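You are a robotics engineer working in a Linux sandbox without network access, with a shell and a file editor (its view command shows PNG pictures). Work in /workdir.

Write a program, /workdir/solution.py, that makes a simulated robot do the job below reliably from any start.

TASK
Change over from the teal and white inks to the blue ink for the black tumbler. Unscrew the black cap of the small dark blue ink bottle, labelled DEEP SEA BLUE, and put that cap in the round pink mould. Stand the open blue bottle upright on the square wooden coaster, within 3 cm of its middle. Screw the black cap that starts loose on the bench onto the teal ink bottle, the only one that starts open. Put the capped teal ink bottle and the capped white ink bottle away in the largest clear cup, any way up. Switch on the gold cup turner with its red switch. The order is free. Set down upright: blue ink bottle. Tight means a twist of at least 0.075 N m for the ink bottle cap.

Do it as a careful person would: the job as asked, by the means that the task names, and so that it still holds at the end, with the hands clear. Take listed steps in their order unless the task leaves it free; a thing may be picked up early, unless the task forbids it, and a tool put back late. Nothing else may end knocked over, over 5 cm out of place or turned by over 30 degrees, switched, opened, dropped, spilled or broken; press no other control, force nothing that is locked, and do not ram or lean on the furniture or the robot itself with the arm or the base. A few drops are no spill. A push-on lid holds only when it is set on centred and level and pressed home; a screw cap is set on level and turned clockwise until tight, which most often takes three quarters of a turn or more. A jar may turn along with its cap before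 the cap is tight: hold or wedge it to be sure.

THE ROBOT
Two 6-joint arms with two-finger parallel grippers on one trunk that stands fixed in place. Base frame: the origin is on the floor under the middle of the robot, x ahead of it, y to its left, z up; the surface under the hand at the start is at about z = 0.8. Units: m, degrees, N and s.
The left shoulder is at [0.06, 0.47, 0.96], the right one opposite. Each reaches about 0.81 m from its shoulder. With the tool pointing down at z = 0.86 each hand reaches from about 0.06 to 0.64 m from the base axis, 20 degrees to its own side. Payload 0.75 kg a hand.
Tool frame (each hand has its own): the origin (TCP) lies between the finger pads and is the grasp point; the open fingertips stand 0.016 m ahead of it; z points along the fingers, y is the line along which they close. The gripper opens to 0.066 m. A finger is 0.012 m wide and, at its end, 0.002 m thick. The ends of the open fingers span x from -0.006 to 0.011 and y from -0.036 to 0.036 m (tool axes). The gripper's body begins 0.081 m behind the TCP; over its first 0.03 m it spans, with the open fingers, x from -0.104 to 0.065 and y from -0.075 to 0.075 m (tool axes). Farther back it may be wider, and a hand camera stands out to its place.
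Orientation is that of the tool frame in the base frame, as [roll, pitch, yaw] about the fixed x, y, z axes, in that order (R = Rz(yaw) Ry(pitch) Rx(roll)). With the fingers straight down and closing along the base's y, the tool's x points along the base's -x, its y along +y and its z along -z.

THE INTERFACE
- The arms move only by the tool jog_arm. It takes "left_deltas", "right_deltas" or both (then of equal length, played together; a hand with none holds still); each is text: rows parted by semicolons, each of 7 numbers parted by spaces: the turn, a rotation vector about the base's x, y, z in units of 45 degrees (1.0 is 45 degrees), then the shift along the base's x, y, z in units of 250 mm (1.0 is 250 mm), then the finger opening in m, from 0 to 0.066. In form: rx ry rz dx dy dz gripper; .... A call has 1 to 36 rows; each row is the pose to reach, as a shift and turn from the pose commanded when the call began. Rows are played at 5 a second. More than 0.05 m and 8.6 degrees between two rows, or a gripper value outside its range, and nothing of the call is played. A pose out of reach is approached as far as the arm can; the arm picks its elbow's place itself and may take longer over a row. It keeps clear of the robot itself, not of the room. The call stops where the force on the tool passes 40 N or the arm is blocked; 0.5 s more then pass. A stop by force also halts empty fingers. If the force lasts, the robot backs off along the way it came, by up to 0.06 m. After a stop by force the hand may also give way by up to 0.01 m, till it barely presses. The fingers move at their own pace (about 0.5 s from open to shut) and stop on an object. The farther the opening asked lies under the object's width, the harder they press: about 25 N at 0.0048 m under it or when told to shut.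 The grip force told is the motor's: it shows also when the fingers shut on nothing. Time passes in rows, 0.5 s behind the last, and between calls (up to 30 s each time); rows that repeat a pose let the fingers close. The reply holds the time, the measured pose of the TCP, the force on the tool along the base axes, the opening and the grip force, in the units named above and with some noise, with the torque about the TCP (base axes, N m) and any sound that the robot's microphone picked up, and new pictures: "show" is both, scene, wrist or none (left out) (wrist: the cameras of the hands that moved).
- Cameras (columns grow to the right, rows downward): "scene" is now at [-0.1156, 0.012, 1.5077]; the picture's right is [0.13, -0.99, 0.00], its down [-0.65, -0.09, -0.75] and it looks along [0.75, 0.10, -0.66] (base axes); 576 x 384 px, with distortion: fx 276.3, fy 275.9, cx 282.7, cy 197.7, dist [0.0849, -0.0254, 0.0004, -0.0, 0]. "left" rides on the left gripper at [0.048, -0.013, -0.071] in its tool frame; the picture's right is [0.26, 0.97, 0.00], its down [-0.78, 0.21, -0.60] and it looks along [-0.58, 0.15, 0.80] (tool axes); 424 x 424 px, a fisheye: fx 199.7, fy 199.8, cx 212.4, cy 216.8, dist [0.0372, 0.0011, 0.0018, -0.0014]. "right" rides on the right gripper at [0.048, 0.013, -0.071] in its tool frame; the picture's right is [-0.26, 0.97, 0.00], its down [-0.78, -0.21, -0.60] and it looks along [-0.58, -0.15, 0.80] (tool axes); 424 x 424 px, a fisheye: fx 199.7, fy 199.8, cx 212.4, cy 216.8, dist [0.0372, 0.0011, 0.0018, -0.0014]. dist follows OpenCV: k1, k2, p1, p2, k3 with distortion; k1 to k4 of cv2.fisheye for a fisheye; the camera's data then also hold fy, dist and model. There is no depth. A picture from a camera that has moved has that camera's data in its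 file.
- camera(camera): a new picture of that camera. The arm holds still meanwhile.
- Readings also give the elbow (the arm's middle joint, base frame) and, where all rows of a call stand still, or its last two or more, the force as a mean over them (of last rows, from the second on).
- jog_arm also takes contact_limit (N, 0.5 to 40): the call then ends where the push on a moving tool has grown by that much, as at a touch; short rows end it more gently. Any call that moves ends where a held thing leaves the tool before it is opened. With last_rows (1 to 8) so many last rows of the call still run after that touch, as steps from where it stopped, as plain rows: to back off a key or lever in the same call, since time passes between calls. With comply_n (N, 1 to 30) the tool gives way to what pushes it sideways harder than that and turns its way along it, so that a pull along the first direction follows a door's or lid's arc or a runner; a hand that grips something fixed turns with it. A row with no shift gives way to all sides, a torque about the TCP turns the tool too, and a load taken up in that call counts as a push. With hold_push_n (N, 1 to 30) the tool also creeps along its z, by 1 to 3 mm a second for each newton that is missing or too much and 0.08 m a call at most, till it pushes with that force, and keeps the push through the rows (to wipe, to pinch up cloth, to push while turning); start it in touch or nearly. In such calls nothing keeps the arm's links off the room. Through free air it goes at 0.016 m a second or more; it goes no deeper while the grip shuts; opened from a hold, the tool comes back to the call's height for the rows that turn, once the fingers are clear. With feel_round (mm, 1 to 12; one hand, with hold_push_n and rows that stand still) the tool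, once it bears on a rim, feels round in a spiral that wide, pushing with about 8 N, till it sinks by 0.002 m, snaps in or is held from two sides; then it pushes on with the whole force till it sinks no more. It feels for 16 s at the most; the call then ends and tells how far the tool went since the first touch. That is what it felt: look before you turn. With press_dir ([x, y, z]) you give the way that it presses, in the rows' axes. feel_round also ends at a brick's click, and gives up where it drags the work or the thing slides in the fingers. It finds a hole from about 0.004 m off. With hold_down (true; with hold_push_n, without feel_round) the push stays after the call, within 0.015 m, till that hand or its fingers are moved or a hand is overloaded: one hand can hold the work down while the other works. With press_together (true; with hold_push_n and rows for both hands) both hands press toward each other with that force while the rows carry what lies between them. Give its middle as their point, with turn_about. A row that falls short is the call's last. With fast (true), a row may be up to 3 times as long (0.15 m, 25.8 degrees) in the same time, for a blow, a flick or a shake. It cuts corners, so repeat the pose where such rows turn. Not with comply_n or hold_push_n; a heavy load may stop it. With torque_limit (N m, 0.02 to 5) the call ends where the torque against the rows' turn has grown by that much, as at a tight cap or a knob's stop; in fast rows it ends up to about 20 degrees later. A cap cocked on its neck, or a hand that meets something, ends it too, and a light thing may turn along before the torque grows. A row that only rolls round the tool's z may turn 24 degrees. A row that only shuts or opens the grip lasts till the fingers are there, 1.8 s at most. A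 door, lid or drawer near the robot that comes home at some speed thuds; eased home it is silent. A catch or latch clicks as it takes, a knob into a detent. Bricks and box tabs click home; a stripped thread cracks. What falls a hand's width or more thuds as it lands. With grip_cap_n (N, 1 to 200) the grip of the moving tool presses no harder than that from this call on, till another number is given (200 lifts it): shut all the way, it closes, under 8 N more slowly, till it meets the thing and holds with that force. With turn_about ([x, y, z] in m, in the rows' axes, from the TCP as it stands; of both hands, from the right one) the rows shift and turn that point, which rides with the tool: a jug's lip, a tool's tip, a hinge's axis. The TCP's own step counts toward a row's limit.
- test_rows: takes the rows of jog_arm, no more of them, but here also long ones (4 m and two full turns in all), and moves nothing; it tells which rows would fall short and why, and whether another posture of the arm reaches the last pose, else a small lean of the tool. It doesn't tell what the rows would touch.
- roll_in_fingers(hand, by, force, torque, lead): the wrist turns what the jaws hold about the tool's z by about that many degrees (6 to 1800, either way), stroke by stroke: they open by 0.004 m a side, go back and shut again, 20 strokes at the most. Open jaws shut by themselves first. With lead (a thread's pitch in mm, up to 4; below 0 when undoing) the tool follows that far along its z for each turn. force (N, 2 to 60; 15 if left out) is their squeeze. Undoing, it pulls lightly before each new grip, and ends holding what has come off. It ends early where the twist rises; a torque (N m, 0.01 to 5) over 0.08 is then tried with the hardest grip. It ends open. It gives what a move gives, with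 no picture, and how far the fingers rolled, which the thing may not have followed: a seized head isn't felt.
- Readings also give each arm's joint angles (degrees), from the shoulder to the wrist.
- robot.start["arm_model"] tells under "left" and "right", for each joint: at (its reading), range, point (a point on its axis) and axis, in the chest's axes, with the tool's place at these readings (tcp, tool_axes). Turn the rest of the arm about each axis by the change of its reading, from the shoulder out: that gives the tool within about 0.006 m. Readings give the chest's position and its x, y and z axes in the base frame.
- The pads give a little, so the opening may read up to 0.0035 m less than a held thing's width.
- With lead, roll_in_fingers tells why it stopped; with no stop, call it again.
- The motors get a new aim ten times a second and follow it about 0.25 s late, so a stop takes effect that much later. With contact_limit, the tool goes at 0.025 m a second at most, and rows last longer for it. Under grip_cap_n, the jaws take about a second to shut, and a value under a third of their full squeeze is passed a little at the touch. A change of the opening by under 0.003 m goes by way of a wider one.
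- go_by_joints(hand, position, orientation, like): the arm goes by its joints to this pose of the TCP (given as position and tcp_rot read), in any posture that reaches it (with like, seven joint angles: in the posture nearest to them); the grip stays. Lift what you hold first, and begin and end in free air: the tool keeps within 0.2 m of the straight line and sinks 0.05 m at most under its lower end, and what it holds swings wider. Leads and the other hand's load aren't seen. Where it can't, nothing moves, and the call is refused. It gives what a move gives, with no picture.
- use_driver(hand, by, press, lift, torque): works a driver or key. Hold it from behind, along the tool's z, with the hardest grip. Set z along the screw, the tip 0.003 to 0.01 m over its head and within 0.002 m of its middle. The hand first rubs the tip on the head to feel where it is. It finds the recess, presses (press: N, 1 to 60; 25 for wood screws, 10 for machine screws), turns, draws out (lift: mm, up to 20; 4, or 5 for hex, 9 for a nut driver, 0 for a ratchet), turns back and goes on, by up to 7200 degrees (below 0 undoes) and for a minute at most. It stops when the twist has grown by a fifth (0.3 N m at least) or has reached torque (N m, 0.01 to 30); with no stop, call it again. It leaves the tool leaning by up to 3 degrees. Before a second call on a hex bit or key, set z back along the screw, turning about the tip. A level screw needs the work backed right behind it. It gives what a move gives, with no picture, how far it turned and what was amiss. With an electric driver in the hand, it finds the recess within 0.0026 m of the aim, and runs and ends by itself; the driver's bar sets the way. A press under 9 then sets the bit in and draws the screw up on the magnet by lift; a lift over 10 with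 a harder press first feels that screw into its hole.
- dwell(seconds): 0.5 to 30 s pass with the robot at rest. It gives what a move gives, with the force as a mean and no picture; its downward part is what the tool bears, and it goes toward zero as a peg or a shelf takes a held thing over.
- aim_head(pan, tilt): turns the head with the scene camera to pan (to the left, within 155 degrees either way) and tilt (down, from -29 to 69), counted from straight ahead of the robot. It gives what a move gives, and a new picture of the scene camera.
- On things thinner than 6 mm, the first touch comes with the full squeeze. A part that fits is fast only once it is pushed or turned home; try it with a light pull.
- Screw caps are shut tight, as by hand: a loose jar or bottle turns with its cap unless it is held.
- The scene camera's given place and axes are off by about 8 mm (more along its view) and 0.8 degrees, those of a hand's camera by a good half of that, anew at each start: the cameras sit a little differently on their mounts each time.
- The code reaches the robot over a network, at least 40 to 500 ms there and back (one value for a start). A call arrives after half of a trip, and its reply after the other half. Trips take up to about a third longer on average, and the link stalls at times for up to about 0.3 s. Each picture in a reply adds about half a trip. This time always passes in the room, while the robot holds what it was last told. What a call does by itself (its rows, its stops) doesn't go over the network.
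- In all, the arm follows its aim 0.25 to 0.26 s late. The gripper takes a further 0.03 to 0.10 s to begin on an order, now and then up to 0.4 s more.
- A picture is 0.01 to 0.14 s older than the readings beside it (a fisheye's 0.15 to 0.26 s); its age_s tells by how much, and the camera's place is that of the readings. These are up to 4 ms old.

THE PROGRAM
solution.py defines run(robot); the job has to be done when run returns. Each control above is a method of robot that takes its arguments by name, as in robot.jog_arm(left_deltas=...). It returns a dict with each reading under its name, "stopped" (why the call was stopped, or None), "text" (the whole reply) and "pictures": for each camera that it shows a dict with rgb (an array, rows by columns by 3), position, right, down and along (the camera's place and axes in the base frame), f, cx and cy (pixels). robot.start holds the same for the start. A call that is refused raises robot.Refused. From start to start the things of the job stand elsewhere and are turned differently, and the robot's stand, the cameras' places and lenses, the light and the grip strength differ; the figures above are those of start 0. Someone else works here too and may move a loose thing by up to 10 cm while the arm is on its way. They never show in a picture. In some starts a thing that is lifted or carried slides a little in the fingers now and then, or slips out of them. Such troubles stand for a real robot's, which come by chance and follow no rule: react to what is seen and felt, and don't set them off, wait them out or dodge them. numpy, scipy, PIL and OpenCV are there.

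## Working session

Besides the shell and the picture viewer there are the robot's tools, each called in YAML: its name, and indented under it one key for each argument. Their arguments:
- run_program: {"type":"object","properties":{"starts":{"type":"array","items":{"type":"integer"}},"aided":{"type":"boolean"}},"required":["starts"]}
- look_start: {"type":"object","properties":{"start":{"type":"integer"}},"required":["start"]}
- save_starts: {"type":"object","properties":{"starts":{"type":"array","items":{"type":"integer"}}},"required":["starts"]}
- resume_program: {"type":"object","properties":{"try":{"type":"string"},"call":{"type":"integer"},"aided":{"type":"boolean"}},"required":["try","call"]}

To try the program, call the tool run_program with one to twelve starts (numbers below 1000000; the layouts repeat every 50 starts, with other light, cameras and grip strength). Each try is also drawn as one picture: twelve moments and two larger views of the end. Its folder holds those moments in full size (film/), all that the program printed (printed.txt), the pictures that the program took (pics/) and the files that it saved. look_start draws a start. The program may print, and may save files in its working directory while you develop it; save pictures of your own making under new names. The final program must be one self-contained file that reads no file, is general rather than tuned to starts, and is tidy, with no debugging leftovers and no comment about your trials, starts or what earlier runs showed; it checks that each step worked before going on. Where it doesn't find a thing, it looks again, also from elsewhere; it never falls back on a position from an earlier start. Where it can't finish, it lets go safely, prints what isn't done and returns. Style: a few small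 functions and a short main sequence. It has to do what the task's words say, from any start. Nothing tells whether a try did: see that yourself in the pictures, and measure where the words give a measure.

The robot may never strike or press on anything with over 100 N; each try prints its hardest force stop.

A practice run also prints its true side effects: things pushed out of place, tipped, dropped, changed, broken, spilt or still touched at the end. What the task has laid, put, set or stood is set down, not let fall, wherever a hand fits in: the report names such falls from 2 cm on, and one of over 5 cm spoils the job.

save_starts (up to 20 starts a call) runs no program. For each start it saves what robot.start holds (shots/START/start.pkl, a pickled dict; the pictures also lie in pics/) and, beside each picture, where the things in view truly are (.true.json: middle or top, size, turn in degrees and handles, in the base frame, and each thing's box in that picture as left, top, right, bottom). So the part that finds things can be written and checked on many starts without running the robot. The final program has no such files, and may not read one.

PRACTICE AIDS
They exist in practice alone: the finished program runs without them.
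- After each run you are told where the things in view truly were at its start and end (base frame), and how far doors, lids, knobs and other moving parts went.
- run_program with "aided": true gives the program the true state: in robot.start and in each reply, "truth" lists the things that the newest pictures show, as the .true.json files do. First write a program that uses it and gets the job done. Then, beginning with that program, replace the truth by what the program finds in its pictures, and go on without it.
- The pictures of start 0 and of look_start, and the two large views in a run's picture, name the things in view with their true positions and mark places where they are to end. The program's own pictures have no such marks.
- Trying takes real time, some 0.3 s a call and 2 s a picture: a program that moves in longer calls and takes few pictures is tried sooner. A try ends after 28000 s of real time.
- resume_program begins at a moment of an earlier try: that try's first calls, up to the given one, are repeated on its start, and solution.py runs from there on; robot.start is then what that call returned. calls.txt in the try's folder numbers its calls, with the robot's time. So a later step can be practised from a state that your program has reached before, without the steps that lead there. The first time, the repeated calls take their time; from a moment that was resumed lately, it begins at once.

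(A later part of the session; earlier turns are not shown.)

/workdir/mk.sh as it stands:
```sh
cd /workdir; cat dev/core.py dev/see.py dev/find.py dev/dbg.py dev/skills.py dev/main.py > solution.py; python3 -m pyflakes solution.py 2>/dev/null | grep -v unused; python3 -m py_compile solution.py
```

View /workdir/view/a.png

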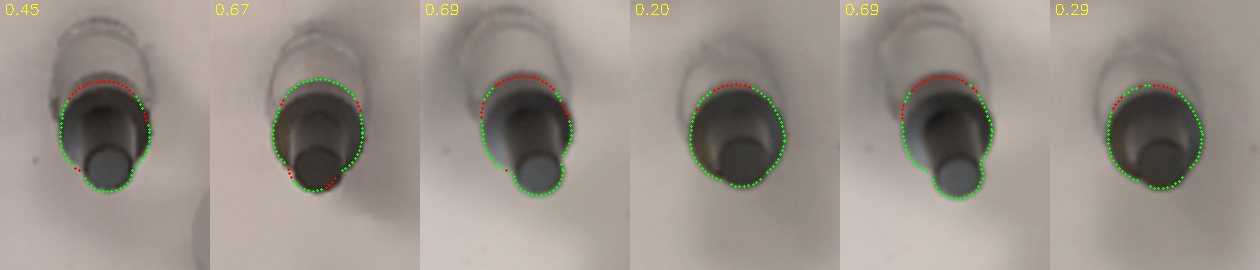

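```bash
cd /workdir && sh mk.sh && wc -l dev/*.py solution.py && cat dev/core.py
```

```text
   104 dev/arm.py
    38 dev/base.py
    85 dev/cam.py
   245 dev/core.py
    39 dev/dbg.py
    27 dev/e1.py
    29 dev/e10.py
    57 dev/e11.py
    27 dev/e12.py
    36 dev/e13.py
    39 dev/e14.py
    16 dev/e2.py
    19 dev/e3.py
    17 dev/e4.py
    14 dev/e5.py
    14 dev/e6.py
    16 dev/e7.py
    14 dev/e8.py
    37 dev/e9.py
   102 dev/find.py
    21 dev/kin.py
   241 dev/main.py
   145 dev/see.py
   403 dev/skills.py
    22 dev/t_drop.py
  1175 solution.py
  2982 total
import copy
import warnings
from collections import namedtuple
from contextlib import contextmanager, suppress

import cv2
import numpy as np
from scipy.spatial.transform import Rotation as Rot

BENCH = 0.8
UP = np.array([0.0, 0.0, 1.0])
LEVEL = np.eye(3)[:2]
WIDE = 0.066

WRIST, REACH, FULL_ROLL = 0.2, 0.58, 172
JOINTS = [0, 1, 3, 4, 5, 6]
STIFFNESS = np.array([43, 265, 227, 10, 37, 10.4])
SLACK = np.radians([0.13, 0.4, 0.4, 0.08, 0.13, 0.12])
SAG = np.radians([0, -0.1, -0.38, 0, 0, 0])


class Trouble(Exception):
    """A step did not work."""


class NotSeen(Trouble):
    """A thing is not where it was looked for."""


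class Slipped(Trouble):
    """A held thing left the fingers."""


def need(condition, otherwise, kind=Trouble):
    if not condition:
        raise kind(otherwise)


def norm(v):
    return np.linalg.norm(v, axis=-1)


def turn(vector):
    """Rotation matrix of a rotation vector in degrees."""
    return Rot.from_rotvec(vector, degrees=True).as_matrix()


def angle(a, b):
    """Rotation vector in radians that takes the axes b to the axes a."""
    return Rot.from_matrix(a @ b.T).as_rotvec()


def between(start, end, pace, degrees):
    """Even steps from one pose to another, none of them longer than asked."""
    shift, twist = end[0] - start[0], np.degrees(angle(end[1], start[1]))
    count = int(np.ceil(max(norm(shift) / pace, norm(twist) / degrees, 1)))
    return [(start[0] + t * shift, turn(t * twist) @ start[1]) for t in np.arange(1, count + 1) / count]


class Link:
    """The robot's controls, with the newest value of every reading."""

    def __init__(self, robot):
        self.robot, self.now = robot, dict(robot.start)

    def call(self, control, **arguments):
        try:
            reply = getattr(self.robot, control)(**arguments)
        except self.robot.Refused as refusal:
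            raise Trouble(f'{control} was refused: {refusal}')
        self.now.update(reply)
        return reply


class Arm:
    """One arm. Its commands lead the wanted pose by the sag and friction of the soft joints."""

    def __init__(self, link, hand):
        self.link, self.hand = link, hand
        model, chest = link.now['arm_model'][hand], link.now['chest position']
        self.zero = np.radians(model['at'])[JOINTS]
        self.points = np.array(model['point'])[JOINTS] + chest
        self.hinges = np.array(model['axis'])[JOINTS]
        self.hinges /= norm(self.hinges)[:, None]
        self.tool = np.array(model['tcp']) + chest, Rot.from_matrix(np.array(model['tool_axes']).T).as_matrix()
        self.shoulder = self.points[1]
        self.slack, self.sag = SLACK.copy(), SAG.copy()
        self.lean = np.zeros(3)
        self.aim, self.opening = (self.p, self.R), WIDE
        self.load, self.gripped, self.foot, self.origin, self.bench = None, 0.0, np.zeros(3), None, BENCH
        self.mount = (link.now['pictures'][hand]['position'] - self.p) @ self.R

    def read(self, name):
        return np.array(self.link.now[f'{self.hand}_{name}'])

    @property
    def p(self):
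        return self.read('position')

    @property
    def R(self):
        return self.leaning(self.p) @ Rot.from_euler('xyz', self.read('tcp_rot'), degrees=True).as_matrix()

    @property
    def width(self):
        return float(self.read('gripper_width'))

    @property
    def holds(self):
        return self.opening == 0 and self.width > 0.005

    @property
    def q(self):
        return self.solve(self.p, self.R, np.radians(self.read('joint angles'))[JOINTS])

    @property
    def wrist(self):
        """The angle of the last joint, clockwise seen from behind the tool."""
        return np.degrees(self.q[5]) * np.sign(self.hinges[5] @ self.tool[1][:, 2])

    @property
    def roll(self):
        rest = self.axes(self.p, self.wrist).T @ self.R
        return self.wrist + np.degrees(np.arctan2(rest[1, 0] - rest[0, 1], rest[0, 0] + rest[1, 1]))

    @property
    def give(self):
        """How far the tool yields upward for each newton."""
        return (self.forward(self.q)[2][2] ** 2 / STIFFNESS).sum()

    def span(self, p):
        return norm((p - self.shoulder)[..., :2])

    def heading(self, p):
        return np.degrees(np.arctan2(*(p - self.shoulder)[1::-1]))

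    def leaning(self, p):
        """The turn from the tool's axes as read to its true ones. It swings round with the arm."""
        return turn(turn(UP * self.heading(p)) @ self.lean)

    def learn_lean(self, R):
        """Takes note that something upright is seen with the axes R."""
        self.lean = np.degrees(angle(R.T @ self.leaning(self.p), np.eye(3))) @ turn(UP * self.heading(self.p))

    def tilt_for(self, p, spare=0.0):
        """The least tilt away from the shoulder with which the tool reaches p."""
        tilts = np.radians(np.arange(61))
        wrist = np.hypot(self.span(p) - WRIST * np.sin(tilts), p[2] - self.shoulder[2] + WRIST * np.cos(tilts))
        need(wrist.min() <= REACH, f'a place is too far for the {self.hand} arm')
        return float(np.argmax(wrist <= max(REACH - spare, wrist.min())))

    def axes(self, p, roll, tilt=0.0):
        """Tool axes at p: pointing down, tilted away from the shoulder, rolled about itself."""
        return Rot.from_euler('ZYZ', [self.heading(p), 180 - tilt, roll], degrees=True).as_matrix()

    def forward(self, q):
        R, t, hinges, points = np.eye(3), np.zeros(3), [], []
        for hinge, point, Q in zip(self.hinges, self.points, turn(self.hinges * np.degrees(q - self.zero)[:, None])):
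            hinges.append(R @ hinge)
            points.append(R @ point + t)
            t, R = t + R @ (point - Q @ point), R @ Q
        p = R @ self.tool[0] + t
        return p, R @ self.tool[1], np.vstack([np.cross(hinges, p - points).T, np.transpose(hinges)])

    def solve(self, p, R, q):
        R = self.leaning(p).T @ R
        for _ in range(30):
            p0, R0, J = self.forward(q)
            error = np.r_[p - p0, angle(R, R0)]
            if np.abs(error).max() < 1e-6:
                break
            step = np.linalg.solve(J.T @ J + 1e-6 * np.eye(6), J.T @ error)
            q = q + step * min(1, 0.3 / np.abs(step).max())
        return q

    def lead(self, q, way, push=0.0):
        """The command that brings joints going this way to q, where the tool pushes down with so many newtons."""
        q = np.r_[q[:5], np.clip(q[5], *np.radians([-FULL_ROLL, FULL_ROLL]))]
        p, R, J = self.forward(q)
        load = np.radians([0, self.span(p - WRIST * R[:, 2]), 0, 0, 0, 0])
        return self.forward(q + self.sag - 2.7 * load + way * (self.slack + 1.7 * load) - push * J[2] / STIFFNESS)[:2]

    def play(self, poses, **options):
        p0, R0 = self.aim
        rows = [[*np.degrees(angle(R, R0)) / 45, *(p - p0) / 0.25, self.opening] for p, R in poses]
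        options[self.hand + '_deltas'] = '; '.join(' '.join(f'{v:.6f}' for v in row) for row in rows)
        reply = self.link.call('jog_arm', **options)
        self.aim = self.lead(self.q, 0) if reply['stopped'] or 'out of reach' in reply['text'] else poses[-1]
        return reply

    def step(self, p, R, pace=0.03, push=0.0, learn=True):
        path, poses, way = [self.q], [], np.zeros(6)
        for pose in between((self.p, self.R), (p, R), pace, 6):
            path.append(self.solve(*pose, path[-1]))
        for i, q in enumerate(path):
            ahead = (path[min(i + 2, len(path) - 1)] - path[max(min(i - 1, len(path) - 4), 0)]) / np.radians(0.05)
            way = way + np.clip(np.clip(ahead, -1, 1) - way, -0.7, 0.7)
            poses.append(self.lead(q, way, push * (i > 0)))
        way = np.clip(ahead, -1, 1)
        poses += [self.lead(q, way, push)] * 2 + [self.lead(q, way * (1 if push else 0.3), push)]
        poses = [pose for a, b in zip([self.aim] + poses, poses) for pose in between(a, b, 0.048, 8.3)]
        for i in range(0, len(poses), 36):
            stopped = self.play(poses[i:i + 36])['stopped']
            need(not stopped, stopped, Slipped if 'left the tool' in str(stopped) else Trouble)
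        need(norm(self.p - p) < 0.035, f'the {self.hand} hand did not get to its place')
        miss = (q - self.q) * (np.abs(way) == 1) / 4
        if learn and np.abs(miss).max() < np.radians(0.3):
            self.sag = np.clip(self.sag + miss, SAG - SLACK, SAG + SLACK)
            self.slack = np.clip(self.slack + miss * way, 0.2 * SLACK, 2 * SLACK)

    def move(self, p, R=None, within=0.003, tries=3, pace=0.03):
        R = self.R if R is None else R
        for _ in range(tries):
            self.step(p, R, pace)
            if norm(self.p - p) < within and norm(angle(self.R, R)) < 0.015:
                break

    def spin(self, degrees, rise=0.0, rate=20, **options):
        """Turns the hand, and what it holds, about that thing's own axis."""
        (p, R), axis = self.aim, np.clip(self.foot, 0, [0.004, 0, 0]) * self.holds
        degrees = np.clip(self.wrist + degrees, -FULL_ROLL, FULL_ROLL) - self.wrist
        shares = np.linspace(0, 1, int(abs(degrees) / rate) + 2)[1:]
        turns = [(p + UP * rise * t + (R - Q) @ axis, Q) for t, Q in zip(shares, R @ turn(np.outer(shares, UP * degrees)))]
        return self.play(turns + turns[-1:], **options)

    def swing(self, p, R, like):
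        """Goes by the joints, for a change of posture in free air."""
        R = self.leaning(p).T @ R
        with warnings.catch_warnings():
            warnings.simplefilter('ignore')
            orientation = Rot.from_matrix(R).as_euler('xyz', degrees=True).tolist()
        self.link.call('go_by_joints', hand=self.hand, position=p.tolist(), orientation=orientation, like=like)
        self.aim = p, R

    def grip(self, opening):
        if opening != self.opening:
            self.opening = opening
            self.play([self.aim] * 4)
        return self.width

    def look(self):
        view = View(self.link.call('camera', camera=self.hand)['pictures'][self.hand])
        view.position, view.axes = self.p + self.R @ self.mount, self.leaning(self.p) @ view.axes
        return view
```

```bash
cd /workdir && cat dev/see.py dev/find.py dev/dbg.py
```

```text
class View:
    """A picture with its camera."""

    def __init__(self, picture):
        self.rgb = picture['rgb'].astype(np.float32)
        self.grey = self.rgb.mean(2)
        self.position = np.array(picture['position'])
        self.axes = Rot.from_matrix(np.transpose([picture['right'], picture['down'], picture['along']])).as_matrix()
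        self.focus = np.array([picture['f'], picture.get('fy', picture['f'])])
        self.middle = np.array([picture['cx'], picture['cy']])
        self.dist = np.array(picture['dist'], float)

    def project(self, points):
        local = (points - self.position) @ self.axes
        radius = norm(local[..., :2]) + 1e-12
        if len(self.dist) == 4:
            t, terms = np.arctan2(radius, local[..., 2]), self.dist[::-1]
        else:
            t, terms = np.minimum(radius / np.maximum(local[..., 2], 1e-6), 1.6), self.dist[[4, 1, 0]]
        return local[..., :2] * (t * np.polyval([*terms, 1], t * t) / radius)[..., None] * self.focus + self.middle


def slide(views, p, pixels, axes=LEVEL):
    """Where p gets to along these axes (rows) when its images move by so many pixels."""
    def images(points):
        return np.hstack([view.project(points) for view in views])

    goal = images(p) + np.ravel(pixels)
    for _ in range(5):
        p = p + np.linalg.lstsq((images(p + 1e-4 * axes) - images(p)).T / 1e-4, goal - images(p), rcond=None)[0] @ axes
    return p


def sample(image, uv):
    uv = uv.astype(np.float32)
    return cv2.remap(image, uv[..., 0], uv[..., 1], cv2.INTER_CUBIC)


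def lathe(*rings, shown=(-1, 1)):
    """A convex part from rings (height, radius), and the heights between which its outline shows."""
    a = np.linspace(0, 2 * np.pi, 32, endpoint=False)
    return np.vstack([np.c_[r * np.cos(a), r * np.sin(a), np.full(32, z)] for z, r in rings]), shown


def cap_shape(z, shown_from=-1):
    return [lathe((z, 0.0105), (z + 0.013, 0.0105), (z + 0.016, 0.007), shown=(shown_from, 1)),
            lathe((z + 0.016, 0.0056), (z + 0.033, 0.0051), (z + 0.034, 0.0047))]


def finger_shape(opening):
    corners = np.array([[9.6, -0.2, 16], [0.2, -0.2, 16], [9.6, 0.7, 16], [0.2, 0.7, 16],
                        [18, 3.3, -20], [-12, 3.3, -20], [18, 15.3, -20], [-11, 16.6, -20]]) / 1000
    return [((corners + [0, opening / 2, 0]) * [1, side, 1], (-0.008, 1)) for side in (1, -1)]


BODY = [lathe((0.005, 0.0129), (0.026, 0.0129), shown=(-1, 0.025))]
CUP, CUP_WALL = ([lathe((0, 0.033), (0.09, 0.041), shown=(-1, top))] for top in (1, 0.085))
CAP_FOOT, CAP_WIDTH, BODY_WIDTH = 0.056, 0.021, 0.028

# The black part that a thing is known by, whether its body is dark (1) or white (-1), which of the LOOKS it has
# from afar, and the TCP's height and the width with which it is gripped.
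Kind = namedtuple('Kind', 'mark dark look height width')
CAP = Kind(cap_shape(0), 0, 0, 0.0185, CAP_WIDTH)
WHITE = Kind(cap_shape(CAP_FOOT), -1, 1, CAP_FOOT + CAP.height, CAP_WIDTH)
DARK = WHITE._replace(dark=1, mark=cap_shape(CAP_FOOT, shown_from=CAP_FOOT + 0.002))
OPEN = Kind([lathe((0.0695, 0.0028), (0.086, 0.0015))], 1, 2, 0.045, BODY_WIDTH)


def outline(view, shape, p, R, spacing=1.5):
    """Points along a shape's silhouette, in its own frame, with their outward normals in the picture."""
    flat = [view.project(p + corners @ R.T).astype(np.float32) for corners, _ in shape]
    hulls = [cv2.convexHull(uv, returnPoints=False)[:, 0] for uv in flat]
    points, normals = [], []
    for i, (corners, (low, high)) in enumerate(shape):
        ring = np.r_[hulls[i], hulls[i][0]]
        sides = np.diff(flat[i][ring], axis=0)
        lengths = norm(sides) + 1e-9
        at = np.interp(np.arange(0, lengths.sum(), spacing), np.r_[0, lengths.cumsum()], np.arange(len(ring)))
        k = np.minimum(at.astype(int), len(ring) - 2)
        P = corners[ring[k]] + (at - k)[:, None] * (corners[ring[k + 1]] - corners[ring[k]])
        keep = (P[:, 2] >= low) & (P[:, 2] <= high)
        for j in set(range(len(shape))) - {i}:
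            other = flat[j][hulls[j]]
            keep &= [cv2.pointPolygonTest(other, uv, True) < -0.5 for uv in view.project(p + P @ R.T).tolist()]
        points.append(P[keep])
        normals.append((sides[k, ::-1] * [1, -1] / lengths[k, None])[keep])
    return np.vstack(points), np.vstack(normals)


def edges(view, uv, normals, reach):
    """How far along each normal the picture goes from dark to bright (px), and how clearly (0 to 1)."""
    t = np.arange(-reach - 1.5, reach + 1.6, 0.5)
    grey = sample(view.grey, uv[:, None] + normals[:, None] * t[:, None])
    rise, t = (grey[:, 4:] - grey[:, :-4]) / (grey.max(1, keepdims=True) + 30), t[2:-2]
    k = 1 + np.argmax((rise * np.exp(-0.5 * (t / reach) ** 2))[:, 1:-1], axis=1)
    a, b, c = (rise[np.arange(len(k)), k + i] for i in (-1, 0, 1))
    return t[k] - 0.2 + 0.25 * np.clip((c - a) / np.maximum(2 * b - a - c, 1e-6), -2, 2), np.clip(b / 0.25, 0, 1)


def fit(views, shape, p, R=np.eye(3), shift=0.02, tilt=(4, 4, 0.01), reaches=(5, 4, 3, 2, 2)):
    """Moves a dark shape onto its silhouette. Gives its place, its axes and the share of its outline that shows.

    shift (m) and tilt (degrees) tell how unsure the given pose is, along and about its own axes."""
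    firm = 0.7 / np.r_[np.broadcast_to(shift, 3), np.broadcast_to(tilt, 3)]
    x = np.zeros(6)

    def pose(y):
        return p + R @ y[:3], R @ turn(y[3:])

    for reach in reaches:
        found = []
        for view in views:
            P, normals = outline(view, shape, *pose(x))
            if len(P) < 8:
                return p, R, 0.0
            uv = np.array([view.project(q + P @ Q.T) for q, Q in map(pose, x + 1e-5 * np.eye(7, 6, -1))])
            found.append(np.c_[((uv[1:] - uv[0]) * normals).sum(2).T / 1e-5, np.transpose(edges(view, uv[0], normals, reach))])
        found = np.vstack(found)
        J, gap, clear, step = found[:, :6], found[:, 6], found[:, 7], np.zeros(6)
        for scale in np.array([1, 0.6, 0.4, 0.25]) * reach:
            weighted = J.T * (clear / (1 + ((gap - J @ step) / scale) ** 2)) ** 2
            step = np.linalg.solve(weighted @ J + np.diag(firm ** 2), weighted @ gap - firm ** 2 * x)
        x = x + step
    return *pose(x), float(np.mean(clear * (np.abs(gap - J @ step) < 1)))


def shade(view, p, R):
    """How bright the body of a bottle at p is beside the bench around it."""
    inside, around = (sample(view.grey, view.project(p + lathe(ring)[0] @ R.T)[None]) for ring in ((0.012, 0.006), (0, 0.03)))
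    return np.median(inside) / np.percentile(around, 70)


def match(view, shape, p, R=np.eye(3), span=16, contrast=0.3):
    """Slides a shape's outline over the picture. Gives the best shift in pixels and how well it matches there."""
    P, normals = outline(view, shape, p, R, spacing=2)
    if len(P) < 8:
        return np.zeros(2), 0.0
    shifts = np.mgrid[-span:span + 1, -span:span + 1].reshape(2, -1).T
    uv = view.project(p + P @ R.T) + shifts[:, None]
    inside, outside = sample(view.grey, uv - 1.5 * normals), sample(view.grey, uv + 1.5 * normals)
    steps = np.clip((outside - inside) / (outside + 30) / contrast, -0.5, 1)
    scores = np.nansum(steps, 1) / np.maximum(np.isfinite(steps).sum(1), 0.7 * len(P))
    return shifts[scores.argmax()], scores.max()



def cap_rings(z):
    return [(z, 0.0105, 0.85), (z + 0.013, 0.0105, 0.85), (z + 0.016, 0.0056, 0.85), (z + 0.034, 0.005, 0.85)]


# A cap, a capped and an open bottle from afar, as rings: height, radius, how much darker than the bench.
LOOKS = [cap_rings(0),
         [(0, 0.0138, 0.35), (0.043, 0.0138, 0.3), (0.055, 0.008, 0.4), *cap_rings(0.056)],
         [(0, 0.0138, 0.45), (0.043, 0.0138, 0.45), (0.055, 0.008, 0.25), (0.069, 0.007, 0.25), (0.07, 0.003, 0.7), (0.086, 0.0015, 0.7)]]


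def level_grid(step, middle=(0.39, 0, BENCH), half=(0.18, 0.5)):
    xs, ys = (m + step * np.arange(-round(h / step), round(h / step) + 1) for m, h in zip(middle, np.broadcast_to(half, 2)))
    return np.stack([*np.meshgrid(xs, ys, indexing='ij'), np.full((len(xs), len(ys)), middle[2])], -1)


def paint(view, rings, p):
    """How a thing at p would darken the 41 by 41 pixels round the point 0.04 above its foot."""
    canvas, rings = np.zeros((164, 164), np.float32), np.array(rings)
    for z in np.arange(0, rings[-1, 0], 0.002):
        radius, dark = (np.interp(z, rings[:, 0], rings[:, i]) for i in (1, 2))
        uv = view.project(p + lathe((z, radius))[0]) - view.project(p + UP * 0.04)
        cv2.fillConvexPoly(canvas, np.rint(uv * 4 + 81.5).astype(np.int32), dark)
    return cv2.GaussianBlur(cv2.resize(canvas, (41, 41), interpolation=cv2.INTER_AREA), None, 0.7)


def small_things(view):
    """The small dark things on the bench. For each: its fit and its foot as any of the LOOKS, and how dark its body is."""
    around = cv2.morphologyEx(cv2.GaussianBlur(view.grey, None, 1), cv2.MORPH_CLOSE, np.ones((19, 19)))
    cells = level_grid(0.002, (0.39, 0, BENCH + 0.04), (0.19, 0.42)).reshape(-1, 3)
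    u, v = np.clip(np.rint(view.project(cells)).astype(int), 34, np.array(around.shape[::-1]) - 35).T
    open_bench = cv2.erode(around, np.ones((13, 13))) > 0.55 * np.median(around[v, u])
    dark = (1 - view.grey / (around + 1)) * open_bench * (np.ptp(view.rgb, axis=2) < 0.22 * around)
    things = []
    for _ in range(12):
        k = cv2.GaussianBlur(dark, None, 2)[v, u].argmax()
        patch, guesses = dark[v[k] - 34:v[k] + 35, u[k] - 34:u[k] + 35], []
        for rings in LOOKS:
            image = paint(view, rings, cells[k] - UP * 0.04)
            covers = cv2.dilate(image, np.ones((3, 3)))[6:-6, 6:-6][::-1, ::-1] > 0.2
            gain = np.where(covers, 2 * cv2.matchTemplate(patch, image, cv2.TM_CCORR) - (image ** 2).sum(), -99)
            row, column = np.unravel_index(gain.argmax(), gain.shape)
            foot = slide([view], cells[k], [column - 14, row - 14]) - UP * 0.04
            guesses.append((gain.max(), foot, patch[row:row + 41, column:column + 41], image))
        _, _, under, image = guesses[1]
        body = np.percentile(under[(image > 0.15) & (cv2.dilate(image, np.ones((3, 3))) < 0.45)], [20, 90]) @ [-0.5, 1]
        gain, foot, under, image = max(guesses, key=lambda guess: guess[0])
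        under[cv2.dilate(image, np.ones((5, 5))) > 0.15] = 0
        if gain > 4 and foot[0] < 0.55:
            things.append(([guess[0] for guess in guesses], [guess[1] for guess in guesses], body))
    return things


def search(view, shape, cells, step, contrast=0.3):
    """The place among these cells, so far apart, at which a shape's outline matches best, and how well."""
    middle = shape[0][0].mean(0)

    def near(p, reach):
        span = int(norm(view.project(p + middle + reach * LEVEL) - view.project(p + middle)).max()) + 2
        pixels, score = match(view, shape, p, span=span, contrast=contrast)
        return slide([view], p + middle, pixels) - middle, score
    rough = sorted((near(p, 0.6 * step) for p in cells.reshape(-1, 3)), key=lambda found: -found[1])
    return max((near(p, 0.003) for p, _ in rough[:3]), key=lambda found: found[1])


def balanced(view):
    """The picture's colours as shares of the bench's."""
    rgb = sample(view.rgb, view.project(level_grid(0.01))).reshape(-1, 3)
    return view.rgb / np.median(rgb[rgb.mean(1) > 0.6 * np.percentile(rgb, 90)], 0)


def find_cup(view, cells, step, shape=CUP):
    """The large clear cup is a little darker than the bench, so what is dark or coloured is left out."""
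    rgb, faint = balanced(view), copy.copy(view)
    faint.grey = np.where((rgb.mean(2) > 0.45) & (np.ptp(rgb, axis=2) < 0.22), cv2.GaussianBlur(view.grey, None, 0.6), np.nan)
    return search(faint, shape, cells, step, 0.06)


def find_colour(view, tint, size, grid):
    """The middle of a coloured patch of this size in a level grid, and how much of the patch shows."""
    rgb = sample(balanced(view), view.project(grid))
    patch = tint(*np.moveaxis(rgb / (rgb.max(-1, keepdims=True) + 0.01), -1, 0)) & (rgb.max(-1) > 0.25)
    patch, n = cv2.medianBlur(patch.astype(np.float32), 3), size / norm(grid[0, 1] - grid[0, 0])
    score = cv2.GaussianBlur(patch, None, 0.3 * n) - cv2.GaussianBlur(patch, None, 0.7 * n)
    peak = grid[np.unravel_index(score.argmax(), score.shape)]
    points = grid[(patch > 0) & (norm(grid - peak) < 0.75 * size)]
    if len(points) > 8:
        peak = np.r_[cv2.minAreaRect(points[:, :2].astype(np.float32))[0], peak[2]]
    return peak, score.max() / 0.55


def pink(r, g, b):
    return np.minimum(r, b) - g > 0.07


def wood(r, g, b):
    return (r - b > 0.25) & (g - b > 0.1) & (g > 0.6)


def red(r, g, b):
    return (g < 0.58) & (b < 0.58) & (g - b < 0.2) & (r > 0.9)

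import pickle, time
np.set_printoptions(precision=4,suppress=True,linewidth=200)
class Log:
    def __init__(s,robot):
        s.robot=robot; s.start=robot.start; s.Refused=robot.Refused; s.log=[('start',{},robot.start)]; s.out=open('debug.txt','w'); s.clock=0
        global LOG; LOG=s
    def __getattr__(s,name):
        def f(**k):
            r=getattr(s.robot,name)(**k); s.log.append((name,k,r)); s.clock=r.get('clock',s.clock)
            if r.get('stopped'): say('STOP',name,r['stopped'])
            for key in r:
                if 'sound' in key or 'heard' in key: say('SOUND',key,r[key])
            return r
        return f
    def dump(s): pickle.dump(s.log,open('log.pkl','wb')); s.out.close()
def say(*a): print('[%d %.0fs]'%(len(LOG.log)-1,LOG.clock),*a,file=LOG.out,flush=True)
def tag(t,**k): LOG.log[-1][1].update(tag=t,**k)
def mm(v): return np.round(np.asarray(v)*1000,1)
def T(n,near=None):
    for nm,k,r in LOG.log[::-1]:
        c=[t for t in r.get('truth',[]) if t['name']==n and (near is None or near(np.array(t['centre'])))]
        if c: return c[0]
NAMES={'dark':'blue ink bottle','white':'white ink bottle','open':'teal ink bottle','cap':'ink bottle cap'}
def kn(k): return ['cap','white' if k.dark<0 else 'dark','open'][k.look]
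def truth(name,p):
    t=T(NAMES[kn(name)],lambda c:norm((c-p)[:2])<.04)
    return t and ('true',mm(np.array(t['centre'])-p)[:2].tolist())
def show(arm,label):
    LOG.camera(camera=arm.hand); tr=LOG.log[-1][2].get('truth',[]); near=lambda t:norm((np.array(t['centre'])-arm.p)[:2])
    bs=sorted([t for t in tr if t['name'].endswith('ink bottle')],key=near); cs=sorted([t for t in tr if t['name']=='ink bottle cap'],key=near)
    out=''
    if bs and near(bs[0])<.05: b=bs[0]; out+=f" {b['name'][:5]} {b['centre']} tilt {b['tilt']} yaw {b['yaw']:.0f}"
    else: b=None
    if cs and near(cs[0])<.05:
        c=cs[0]; out+=f" cap {mm(np.array(c['centre'])-b['centre']).astype(int).tolist() if b else c['centre']} tilt {c['tilt']}"+(f" rel {(c['yaw']-b['yaw'])%360:.0f}" if b else '')
    for t in tr:
        if t['name'] in('large mixing cup','wooden coaster','coaster mould') and near(t)<.05: out+=f" in {t['name'].split()[-1]} {t['centre']}"
    say(label,'| tcp',arm.p.round(3),'roll %.0f'%arm.roll,'w',arm.width,'Fz',arm.read('ft_force')[2],'Mz',arm.read('moment')[2],'|'+out)
```

```bash
cd /workdir && cat dev/skills.py
```

```text
HOVER, CARRY, FAR = BENCH + 0.13, BENCH + 0.19, 0.55
PADS = np.array([0.0025, 0, 0])
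FINGER_BULK = [(0.016, (-0.006, 0.011), (0, 0.003)), (-0.005, (-0.007, 0.014), (0, 0.009)), (-0.02, (-0.009, 0.018), (0, 0.014)),
               (-0.045, (-0.015, 0.035), (0, 0.026)), (-0.07, (-0.02, 0.04, 0.07), (-0.01, 0.03))]


def at(p, z):
    return np.array([p[0], p[1], z])


def apart(p, q):
    return norm((p - q)[..., :2])


def park(arm):
    spot = arm.shoulder + [0.24, 0, 0.16]
    if norm(arm.p - spot) > 0.04:
        arm.lean = np.zeros(3)
        arm.swing(spot, arm.axes(spot, 0), [0, -20, 0, 90, 0, 109, 0])


def back_off(arm):
    arm.move(arm.p - arm.R[:, 2] * 0.09, within=0.02, pace=0.02)
    park(arm)


def roll_to(arm, roll):
    if abs(roll - arm.roll) > 4:
        arm.spin(roll - arm.roll)


def travel(arm, p, roll=None, tilt=0.0, within=0.004):
    """Rises first, goes across, and only then comes down to p."""
    height = max(p[2], min(arm.p[2], CARRY))
    for spot in (at(arm.p, height), at(p, height), p):
        if norm(spot - arm.p) > 0.008 or spot is p:
            arm.move(spot, arm.axes(spot, arm.roll, max(tilt, arm.tilt_for(spot))), within if spot is p else 0.015, 2)
    if roll is not None:
        roll_to(arm, roll)


def see_fingers(views, p, R, opening, span, tilt):
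    """Where a hand that is thought to be at p, R shows in these views."""
    shape, tips = finger_shape(opening), R[:, 2] * 0.012
    pixels = [match(view, shape, p, R, span)[0] for view in views]
    p = slide(views, p + tips, pixels, np.eye(3) if len(views) > 1 else views[0].axes.T[:2]) - tips
    return fit(views, shape, p, R, 0.01, tilt, (10, 8, 6, 4, 3, 2, 2))


def calibrate(arm):
    """Finds where the hand's camera truly sits, by the fingertips in its picture."""
    for roll in (0, 90, -90):
        roll_to(arm, roll)
        p, _, score = see_fingers([arm.look()], arm.p, arm.R, WIDE, 26, 0.01)
        say('calib', arm.hand, mm((arm.p - p) @ arm.R), round(score, 2))
        if score > 0.5:
            arm.mount = arm.mount + (arm.p - p) @ arm.R
            return
    raise Trouble('the fingertips were not seen')


def locate(arm, kind, p, roll, tilt, keep_out):
    """Finds an upright thing near p and measures it from two sides, and by it how the hand truly leans."""
    shape = kind.mark + BODY * (kind.dark > 0)
    arm.grip(WIDE)
    for half in (0.05, 0.02):
        travel(arm, at(p, HOVER), roll - np.copysign(90, roll), tilt)
        views, cells = [arm.look()], level_grid(0.02, p, half).reshape(-1, 3)
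        tag('locate', name=kn(kind), p=p)
        for q, _ in keep_out:
            cells = cells[apart(cells, p) <= apart(cells, q) + 0.01]
        p, score = search(views[0], shape, cells, 0.02)
        say('search', kn(kind), p, round(score, 2))
        need(score > 0.5, 'it was not seen', NotSeen)
        if apart(p, arm.p) < 0.015:
            break
    roll_to(arm, roll)
    views.append(arm.look())
    tag('locate2', name=kn(kind), p=p)
    p, R, _ = fit(views[:1], shape, p, shift=(0.02, 0.02, 0.002), tilt=(2, 2, 0.01))
    p, R, score = fit(views, shape, p, R, reaches=(10, 8, 6, 4, 3, 2, 2))
    marked, body = max(match(view, kind.mark, p, R, 1)[1] for view in views), np.mean([shade(view, p, R) for view in views])
    p = arm.p + R.T @ (p - arm.p)
    say('locate', p, 'seen lean', Rot.from_matrix(R).as_rotvec(degrees=True).round(1), 'score', round(score, 2), 'mark', round(marked, 2), 'body', round(body, 2), kn(kind), truth(kind, p))
    need(score > 0.5 and marked > 0.85 and kind.dark * (body - 0.52) < 0.04, 'it was not seen', NotSeen)
    need(abs(p[2] - BENCH) < 0.02 and R[2, 2] > np.cos(np.radians(10)), 'it was not seen upright', NotSeen)
    arm.learn_lean(R)
    return at(p, arm.bench)


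def track(arm, kind, p):
    """Follows a thing by its mark. A cap's size also tells the bench's height; a nozzle is too thin for that."""
    depth = 0.0001 if kind is OPEN else 0.002
    q, _, score = fit([arm.look()], kind.mark, p, shift=(0.005, 0.005, depth), tilt=0.01, reaches=(8, 6, 4, 3, 2, 2))
    say('  track drift', mm(q - p), 'off', mm(arm.p + arm.R @ PADS - q), round(score, 2))
    need(score > (0.35 if kind is OPEN else 0.5), 'it is no longer where it was seen')
    return q


def descend(arm, kind, p, heights, roll, tilt=0.0):
    """Comes down over a thing through these heights, following it in the hand's picture."""
    R = arm.axes(p, roll, tilt)
    for i, height in enumerate([*heights, heights[-1], heights[-1]]):
        if i < len(heights) or apart(arm.p + arm.R @ PADS, p) > 0.0015:
            arm.step(p + UP * height - R @ PADS, R, 0.01)
            p = track(arm, kind, p)
    return p


def crowding(points, others, margin):
    """How far these points come within a margin of the other things, given as (foot, radius)."""
    return sum(max(0, radius + margin - np.min(apart(points, q))) for q, radius in others)


def free_roll(arm, p, others, liked):
    """The roll at which the fingers at p keep farthest from the other things."""
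    hand = np.array([[x, side * (0.0185 + y), z] for side in (1, -1) for z, xs, ys in FINGER_BULK for x in xs for y in ys])
    hand = hand[p[2] - hand[:, 2] < BENCH + 0.1]
    return min(range(-160, 161, 10), key=lambda roll: crowding(p + hand @ arm.axes(p, roll).T, others, 0.02) + 1e-5 * abs(roll - liked))


def take(arm, kind, p, roll, tilt=0.0):
    """Grips a measured thing, and notes where its foot is in the hand and where it came from."""
    arm.grip(kind.width + 0.016)
    p = descend(arm, kind, p, kind.height + np.array([0.035, 0.012, 0.004, 0]), roll, tilt)
    arm.foot, arm.origin, arm.bench = (p - arm.p) @ arm.R * [1, 0, 1], (p, roll, tilt), p[2]
    arm.load, arm.gripped = kind, arm.grip(0)
    say('take', kn(kind), 'roll', roll, 'width', arm.width, 'foot', mm(arm.foot), 'force', arm.read('gripper_force'))
    show(arm, 'taken')
    need(abs(arm.width - kind.width + 0.002) < 0.004, 'it was not gripped well')


def check_grip(arm):
    need(abs(arm.width - arm.gripped) < 0.003, 'it slid in the fingers')


def touch_down(arm, p, roll, tilt=0.0):
    """Lowers the held thing until it is borne, which is about where its foot gets to p."""
    R = arm.axes(p, roll, tilt)
    p = p - R @ arm.foot
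    arm.step(p + UP * 0.012, R, 0.01, learn=False)
    pace = np.clip(8 * arm.give, 0.003, 0.006)
    for height in np.arange(0.006 - 2 * pace, -0.02, -pace):
        need(arm.holds, 'it slipped out of the fingers')
        arm.step(p + UP * height, R, 0.004, learn=False)
        say('  touch', mm(height), mm(arm.p - p), arm.read('ft_force'))
        if arm.p[2] > p[2] + height + pace / 2:
            return
    raise Trouble('it could not be set down')


def let_go(arm):
    arm.step(arm.p, arm.R, learn=False)
    arm.grip(arm.width + 0.013)
    arm.load = None
    arm.move(arm.p + UP * 0.035, within=0.01, tries=1, pace=0.01)
    travel(arm, at(arm.p, max(HOVER, arm.p[2])), within=0.02)


def put_back(arm):
    p, roll, tilt = arm.origin
    if norm(arm.p + arm.R @ arm.foot - p) > 0.01:
        travel(arm, at(p, CARRY + 0.02), roll, tilt)
        if arm.width < arm.gripped - 0.005:
            arm.foot, arm.gripped = arm.foot + UP * 0.012, arm.width
        touch_down(arm, p, roll, tilt)
    let_go(arm)


def grip_place(kind):
    """How far from its foot a lying thing is gripped, and its radius there."""
    return (0.032, BODY_WIDTH / 2) if kind.dark else (0.007, CAP_WIDTH / 2)


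def laid(kind, yaw):
    """The same thing lying with its top toward yaw. Its foot is now the point of the bench under the grip."""
    (along, radius), R = grip_place(kind), Rot.from_euler('ZY', [yaw, 90], degrees=True)
    mark = [(R.apply(corners - UP * along) + UP * radius, (-1, 1)) for corners, _ in kind.mark]
    return kind._replace(mark=mark, height=0.018, width=2 * radius)


def take_lying(arm, kind, p):
    """Finds a thing that lies near p and grips it from above, with its top on the side of the camera."""
    roll = 0
    arm.grip(WIDE)
    for half in (0.05, 0, 0):
        travel(arm, at(p, HOVER), roll)
        view, cells = arm.look(), level_grid(0.05, at(p, arm.bench), half)
        tag('lying', p=p, name=kn(kind))
        _, yaw, p = max((score, yaw, p) for yaw in range(0, 360, 15) for p, score in [search(view, laid(kind, yaw).mark, cells, 0.05)])
        p, R, score = fit([view], laid(kind, yaw).mark, p, shift=(0.01, 0.01, 0.002), tilt=(0.01, 0.01, 10))
        yaw += np.degrees(angle(R, np.eye(3))[2])
        roll = np.clip((arm.heading(p) - yaw) % 360 - 180, -170, 170)
        say('lying', p, round(yaw), 'roll', round(roll), round(_, 2), round(score, 2))
        need(score > 0.6, 'it was not seen lying', NotSeen)
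    roll_to(arm, roll)
    lying, tilt = laid(kind, yaw), arm.tilt_for(p + UP * 0.02)
    take(arm, lying, descend(arm, lying, p, (0.1, 0.075), roll, tilt), roll, tilt)
    arm.load = kind


def stand_up(arm, spot):
    """Lays the held thing at this spot, grips it anew with the hand at a slant, and rolls it upright."""
    (along, radius), slant = grip_place(arm.load), 45 if arm.load.dark else 40
    travel(arm, at(arm.p, HOVER))
    travel(arm, at(spot, HOVER), 0)
    touch_down(arm, spot, 0)
    arm.step(arm.p, arm.R, learn=False)
    gripped, R = at(arm.p + arm.R @ arm.foot, spot[2] + radius), arm.axes(spot, 0, slant)
    arm.grip(2 * radius + 0.008)
    arm.move(arm.p + UP * 0.006, tries=1)
    arm.move(gripped - R @ [0.005, 0, 0.007], R, within=0.002, pace=0.01)
    arm.foot, arm.origin = (gripped + arm.axes(spot, 0, 90)[:, 2] * along - arm.p) @ arm.R * [1, 0, 1], (spot, FULL_ROLL, slant)
    arm.grip(0)
    show(arm, f'slanted {mm(gripped - R @ [0.005, 0, 0.007] - arm.p)}')
    check_grip(arm)
    travel(arm, at(spot, HOVER), FULL_ROLL, slant)
    touch_down(arm, spot, FULL_ROLL, slant)
    show(arm, 'stood up')
    let_go(arm)
    show(arm, 'left')


def stands(arm, kind, p):
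    """Whether a thing that was just left at p shows there, upright."""
    q, score = search(arm.look(), kind.mark + BODY * (kind.dark > 0), level_grid(0.01, p, 0.01), 0.01)
    tag('stands', p=p)
    say('stands', mm(q - p), round(score, 2))
    return score > 0.45


def hangs(arm):
    """Lifts a bottle's cap a little. If the bottle comes along, it stays the same in the hand's picture."""
    arm.step(arm.p, arm.R, learn=False)
    before = arm.look()
    tag('hangs0')
    u, v = np.rint(before.project(arm.p + arm.R @ (PADS + UP * 0.07))).astype(int)
    with suppress(Slipped):
        arm.move(arm.p + UP * 0.035, tries=1, pace=0.006)
    alike = cv2.matchTemplate(arm.look().grey[v - 20:v + 20, u - 20:u + 20], before.grey[v - 16:v + 16, u - 16:u + 16], cv2.TM_CCOEFF_NORMED).max()
    tag('hangs')
    say('hangs', round(alike, 2))
    show(arm, 'lifted')
    return alike > 0.7


def uncap(arm, p):
    """Stands the held bottle at p and turns its loosened cap off, pressing so that the bottle stays."""
    for push in (5, 7, 9, 11):
        roll_to(arm, 165)
        touch_down(arm, p, 165)
        show(arm, 'stood')
        arm.step(arm.p - UP * 0.003, arm.R, 0.004, push=push, learn=False)
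        show(arm, 'pressed')
        arm.spin(-330)
        show(arm, 'unscrewed')
        if not hangs(arm):
            arm.load, arm.foot, arm.gripped = CAP, arm.foot - UP * CAP_FOOT, arm.width
            arm.move(arm.p + UP * 0.02, tries=1, pace=0.01)
            return
    raise Trouble('the cap did not come off')


def screw_on(arm, p, roll):
    """Sets the held cap on the open bottle at p and turns it till the bottle hangs from it."""
    R = arm.axes(p, roll)
    seat = p + UP * CAP_FOOT - R @ arm.foot
    check_grip(arm)
    arm.step(seat + UP * 0.036, R, 0.005)
    for height in (0.022, 0.019, 0.017):
        arm.step(seat + UP * height, R, 0.004)
        say('  near', mm(arm.p - seat))
        if apart(arm.p, seat) < 0.001:
            break
    for height, push in ((0.007, 0), (0.002, 7)):
        arm.step(seat + UP * height, R, 0.004, push, learn=False)
        show(arm, f'pushed {mm(arm.p - seat)}')
        if arm.p[2] - seat[2] > 0.013:
            break
    else:
        arm.spin(320, -0.003)
    show(arm, f'spun {mm(arm.p + arm.R @ arm.foot - p)}')
    askew = arm.p[2] - seat[2] > 0.006
    need(hangs(arm) or not arm.holds, 'the thread did not take')
    arm.load, arm.foot = DARK, arm.foot + UP * CAP_FOOT
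    if askew and arm.holds:
        uncap(arm, p)
        raise Trouble('the cap sat askew')
    arm.origin = p, 0, 0


def hand_over(turner, holder):
    """Takes the bottle that hangs in the turner's fingers by its body, with the other hand held level."""
    side = np.sign(turner.shoulder[1])
    body = turner.p + turner.R @ turner.foot + UP * 0.025
    want = holder.axes(body, 0, 90)
    ahead, offset, twist = want[:, 2], np.zeros(3), np.eye(3)
    holder.grip(0)
    holder.swing(body - ahead * 0.1, want, [abs(holder.heading(body)), 0, 0, 130, 0, -40, 0])
    for opening, gap, span, rolls in ((0, 0.065, 75, (120, 65)), (WIDE, 0.05, 8, (65, 120))):
        holder.opening = opening
        holder.move(body - ahead * gap - offset, twist.T @ want, tries=2)
        views = []
        for roll in rolls:
            roll_to(turner, -roll * side)
            views.append(turner.look())
            tag('hold', opening=opening)
        p, R, score = see_fingers(views, holder.p + offset, twist @ holder.R, opening, span, (6, 1, 6))
        offset, twist = p - holder.p, R @ holder.R.T
        say('holder seen', mm(offset @ want), (np.degrees(angle(R, holder.R)) @ want).round(1), round(score, 2))
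        need(score > 0.4, 'the other hand was not seen')
    check_grip(turner)
    holder.move(body + ahead * 0.004 - offset, twist.T @ want, within=0.0015, pace=0.015)
    holder.grip(0)
    show(turner, f'held {holder.width}')
    tag('held')
    need(abs(holder.width - BODY_WIDTH + 0.003) < 0.004, 'the bottle was not gripped well by its body')


@contextmanager
def steadied(turner, holder):
    """Brings the held bottle up between the arms, where the other hand holds it for a while."""
    side = np.sign(turner.shoulder[1])
    travel(turner, np.array([0.42, 0.12 * side, 1.045]), -120 * side)
    check_grip(turner)
    pose = turner.p, turner.R
    try:
        hand_over(turner, holder)
        yield
    finally:
        if holder.holds and turner.width < CAP_WIDTH - 0.003:
            turner.grip(0.045)
            turner.move(*pose, within=0.0015)
            turner.grip(0)
        holder.grip(WIDE)
        back_off(holder)


def above(arm, p, height, roll, finder):
    """Goes over a thing near p by the hand's camera, and gives its place."""
    for _ in range(4):
        travel(arm, at(p - arm.axes(p, roll)[:, 0] * 0.035, height), roll)
        check_grip(arm)
        view = arm.look()
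        tag('above', p=p)
        p, score = finder(view, p)
        say('above', p, round(score, 2))
        need(score > 0.68, 'the place for it was not seen')
        if apart(p, view.position) < 0.035:
            return p
    raise Trouble('the place for it could not be reached')


def track_cup(arm, cup):
    seen, score = find_cup(arm.look(), level_grid(0.01, cup, 0.01), 0.01)
    tag('cup', p=cup)
    say('  cup', mm(seen - cup), round(score, 2))
    need(score > 0.45, 'the cup is no longer where it was seen')
    return seen


def into_cup(arm, cup, roll):
    """Stands the held bottle in the cup, by the wall that lies on the narrow side of the hand."""
    cup = above(arm, cup, CARRY, roll, lambda view, p: find_cup(view, level_grid(0.03, p, 0.12), 0.03))
    side = -arm.axes(cup, roll)[:, 0]
    for height, out in ((0.105, 0.015), (0.07, 0.019), (0.035, 0.019)):
        R = arm.axes(cup, roll, arm.tilt_for(cup + side * out + UP * (height + arm.foot[2])))
        arm.step(cup + side * out + UP * height - R @ arm.foot, R, 0.015)
        cup = track_cup(arm, cup)
    foot = cup + side * 0.017 + UP * 0.002
    touch_down(arm, foot, roll, arm.tilt_for(foot + UP * 0.09))
    show(arm, 'in cup')
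    kind, foot = arm.load, arm.p + arm.R @ arm.foot
    let_go(arm)
    show(arm, 'let go')
    track_cup(arm, cup)
    need(stands(arm, kind, foot), 'the bottle is not seen in the cup')


def rock(arm, p):
    """Presses the far end of the red rocker near p, the one marked ON, with the shut fingertips."""
    arm.grip(WIDE)
    for height in (0.07, 0.03, 0.015):
        tilt = max(25, arm.tilt_for(p + UP * 0.02, spare=0.02))
        R = arm.axes(p, 170, tilt)
        travel(arm, p + UP * height - R[:, 2] * 0.016, 170, tilt)
        p, score = find_colour(arm.look(), red, 0.02, level_grid(0.0005, p, 0.06))
        tag('switch', p=p)
        say('switch', p, round(score, 2), tilt)
        need(score > 0.4, 'the switch was not seen')
    arm.grip(0)
    arm.link.now['heard'] = ''
    for out in (0.012, 0.015, 0.009):
        tip = p + [out, 0, 0] - R[:, 2] * 0.016
        arm.move(tip + UP * 0.012, R, tries=2, pace=0.01)
        arm.step(tip - UP * 0.003, R, 0.005, push=5, learn=False)
        say('  press', mm(arm.p - tip))
        arm.step(tip + UP * 0.015, R, 0.01, learn=False)
        if 'click' in arm.link.now['heard']:
            return
    raise Trouble('the switch did not click')
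```

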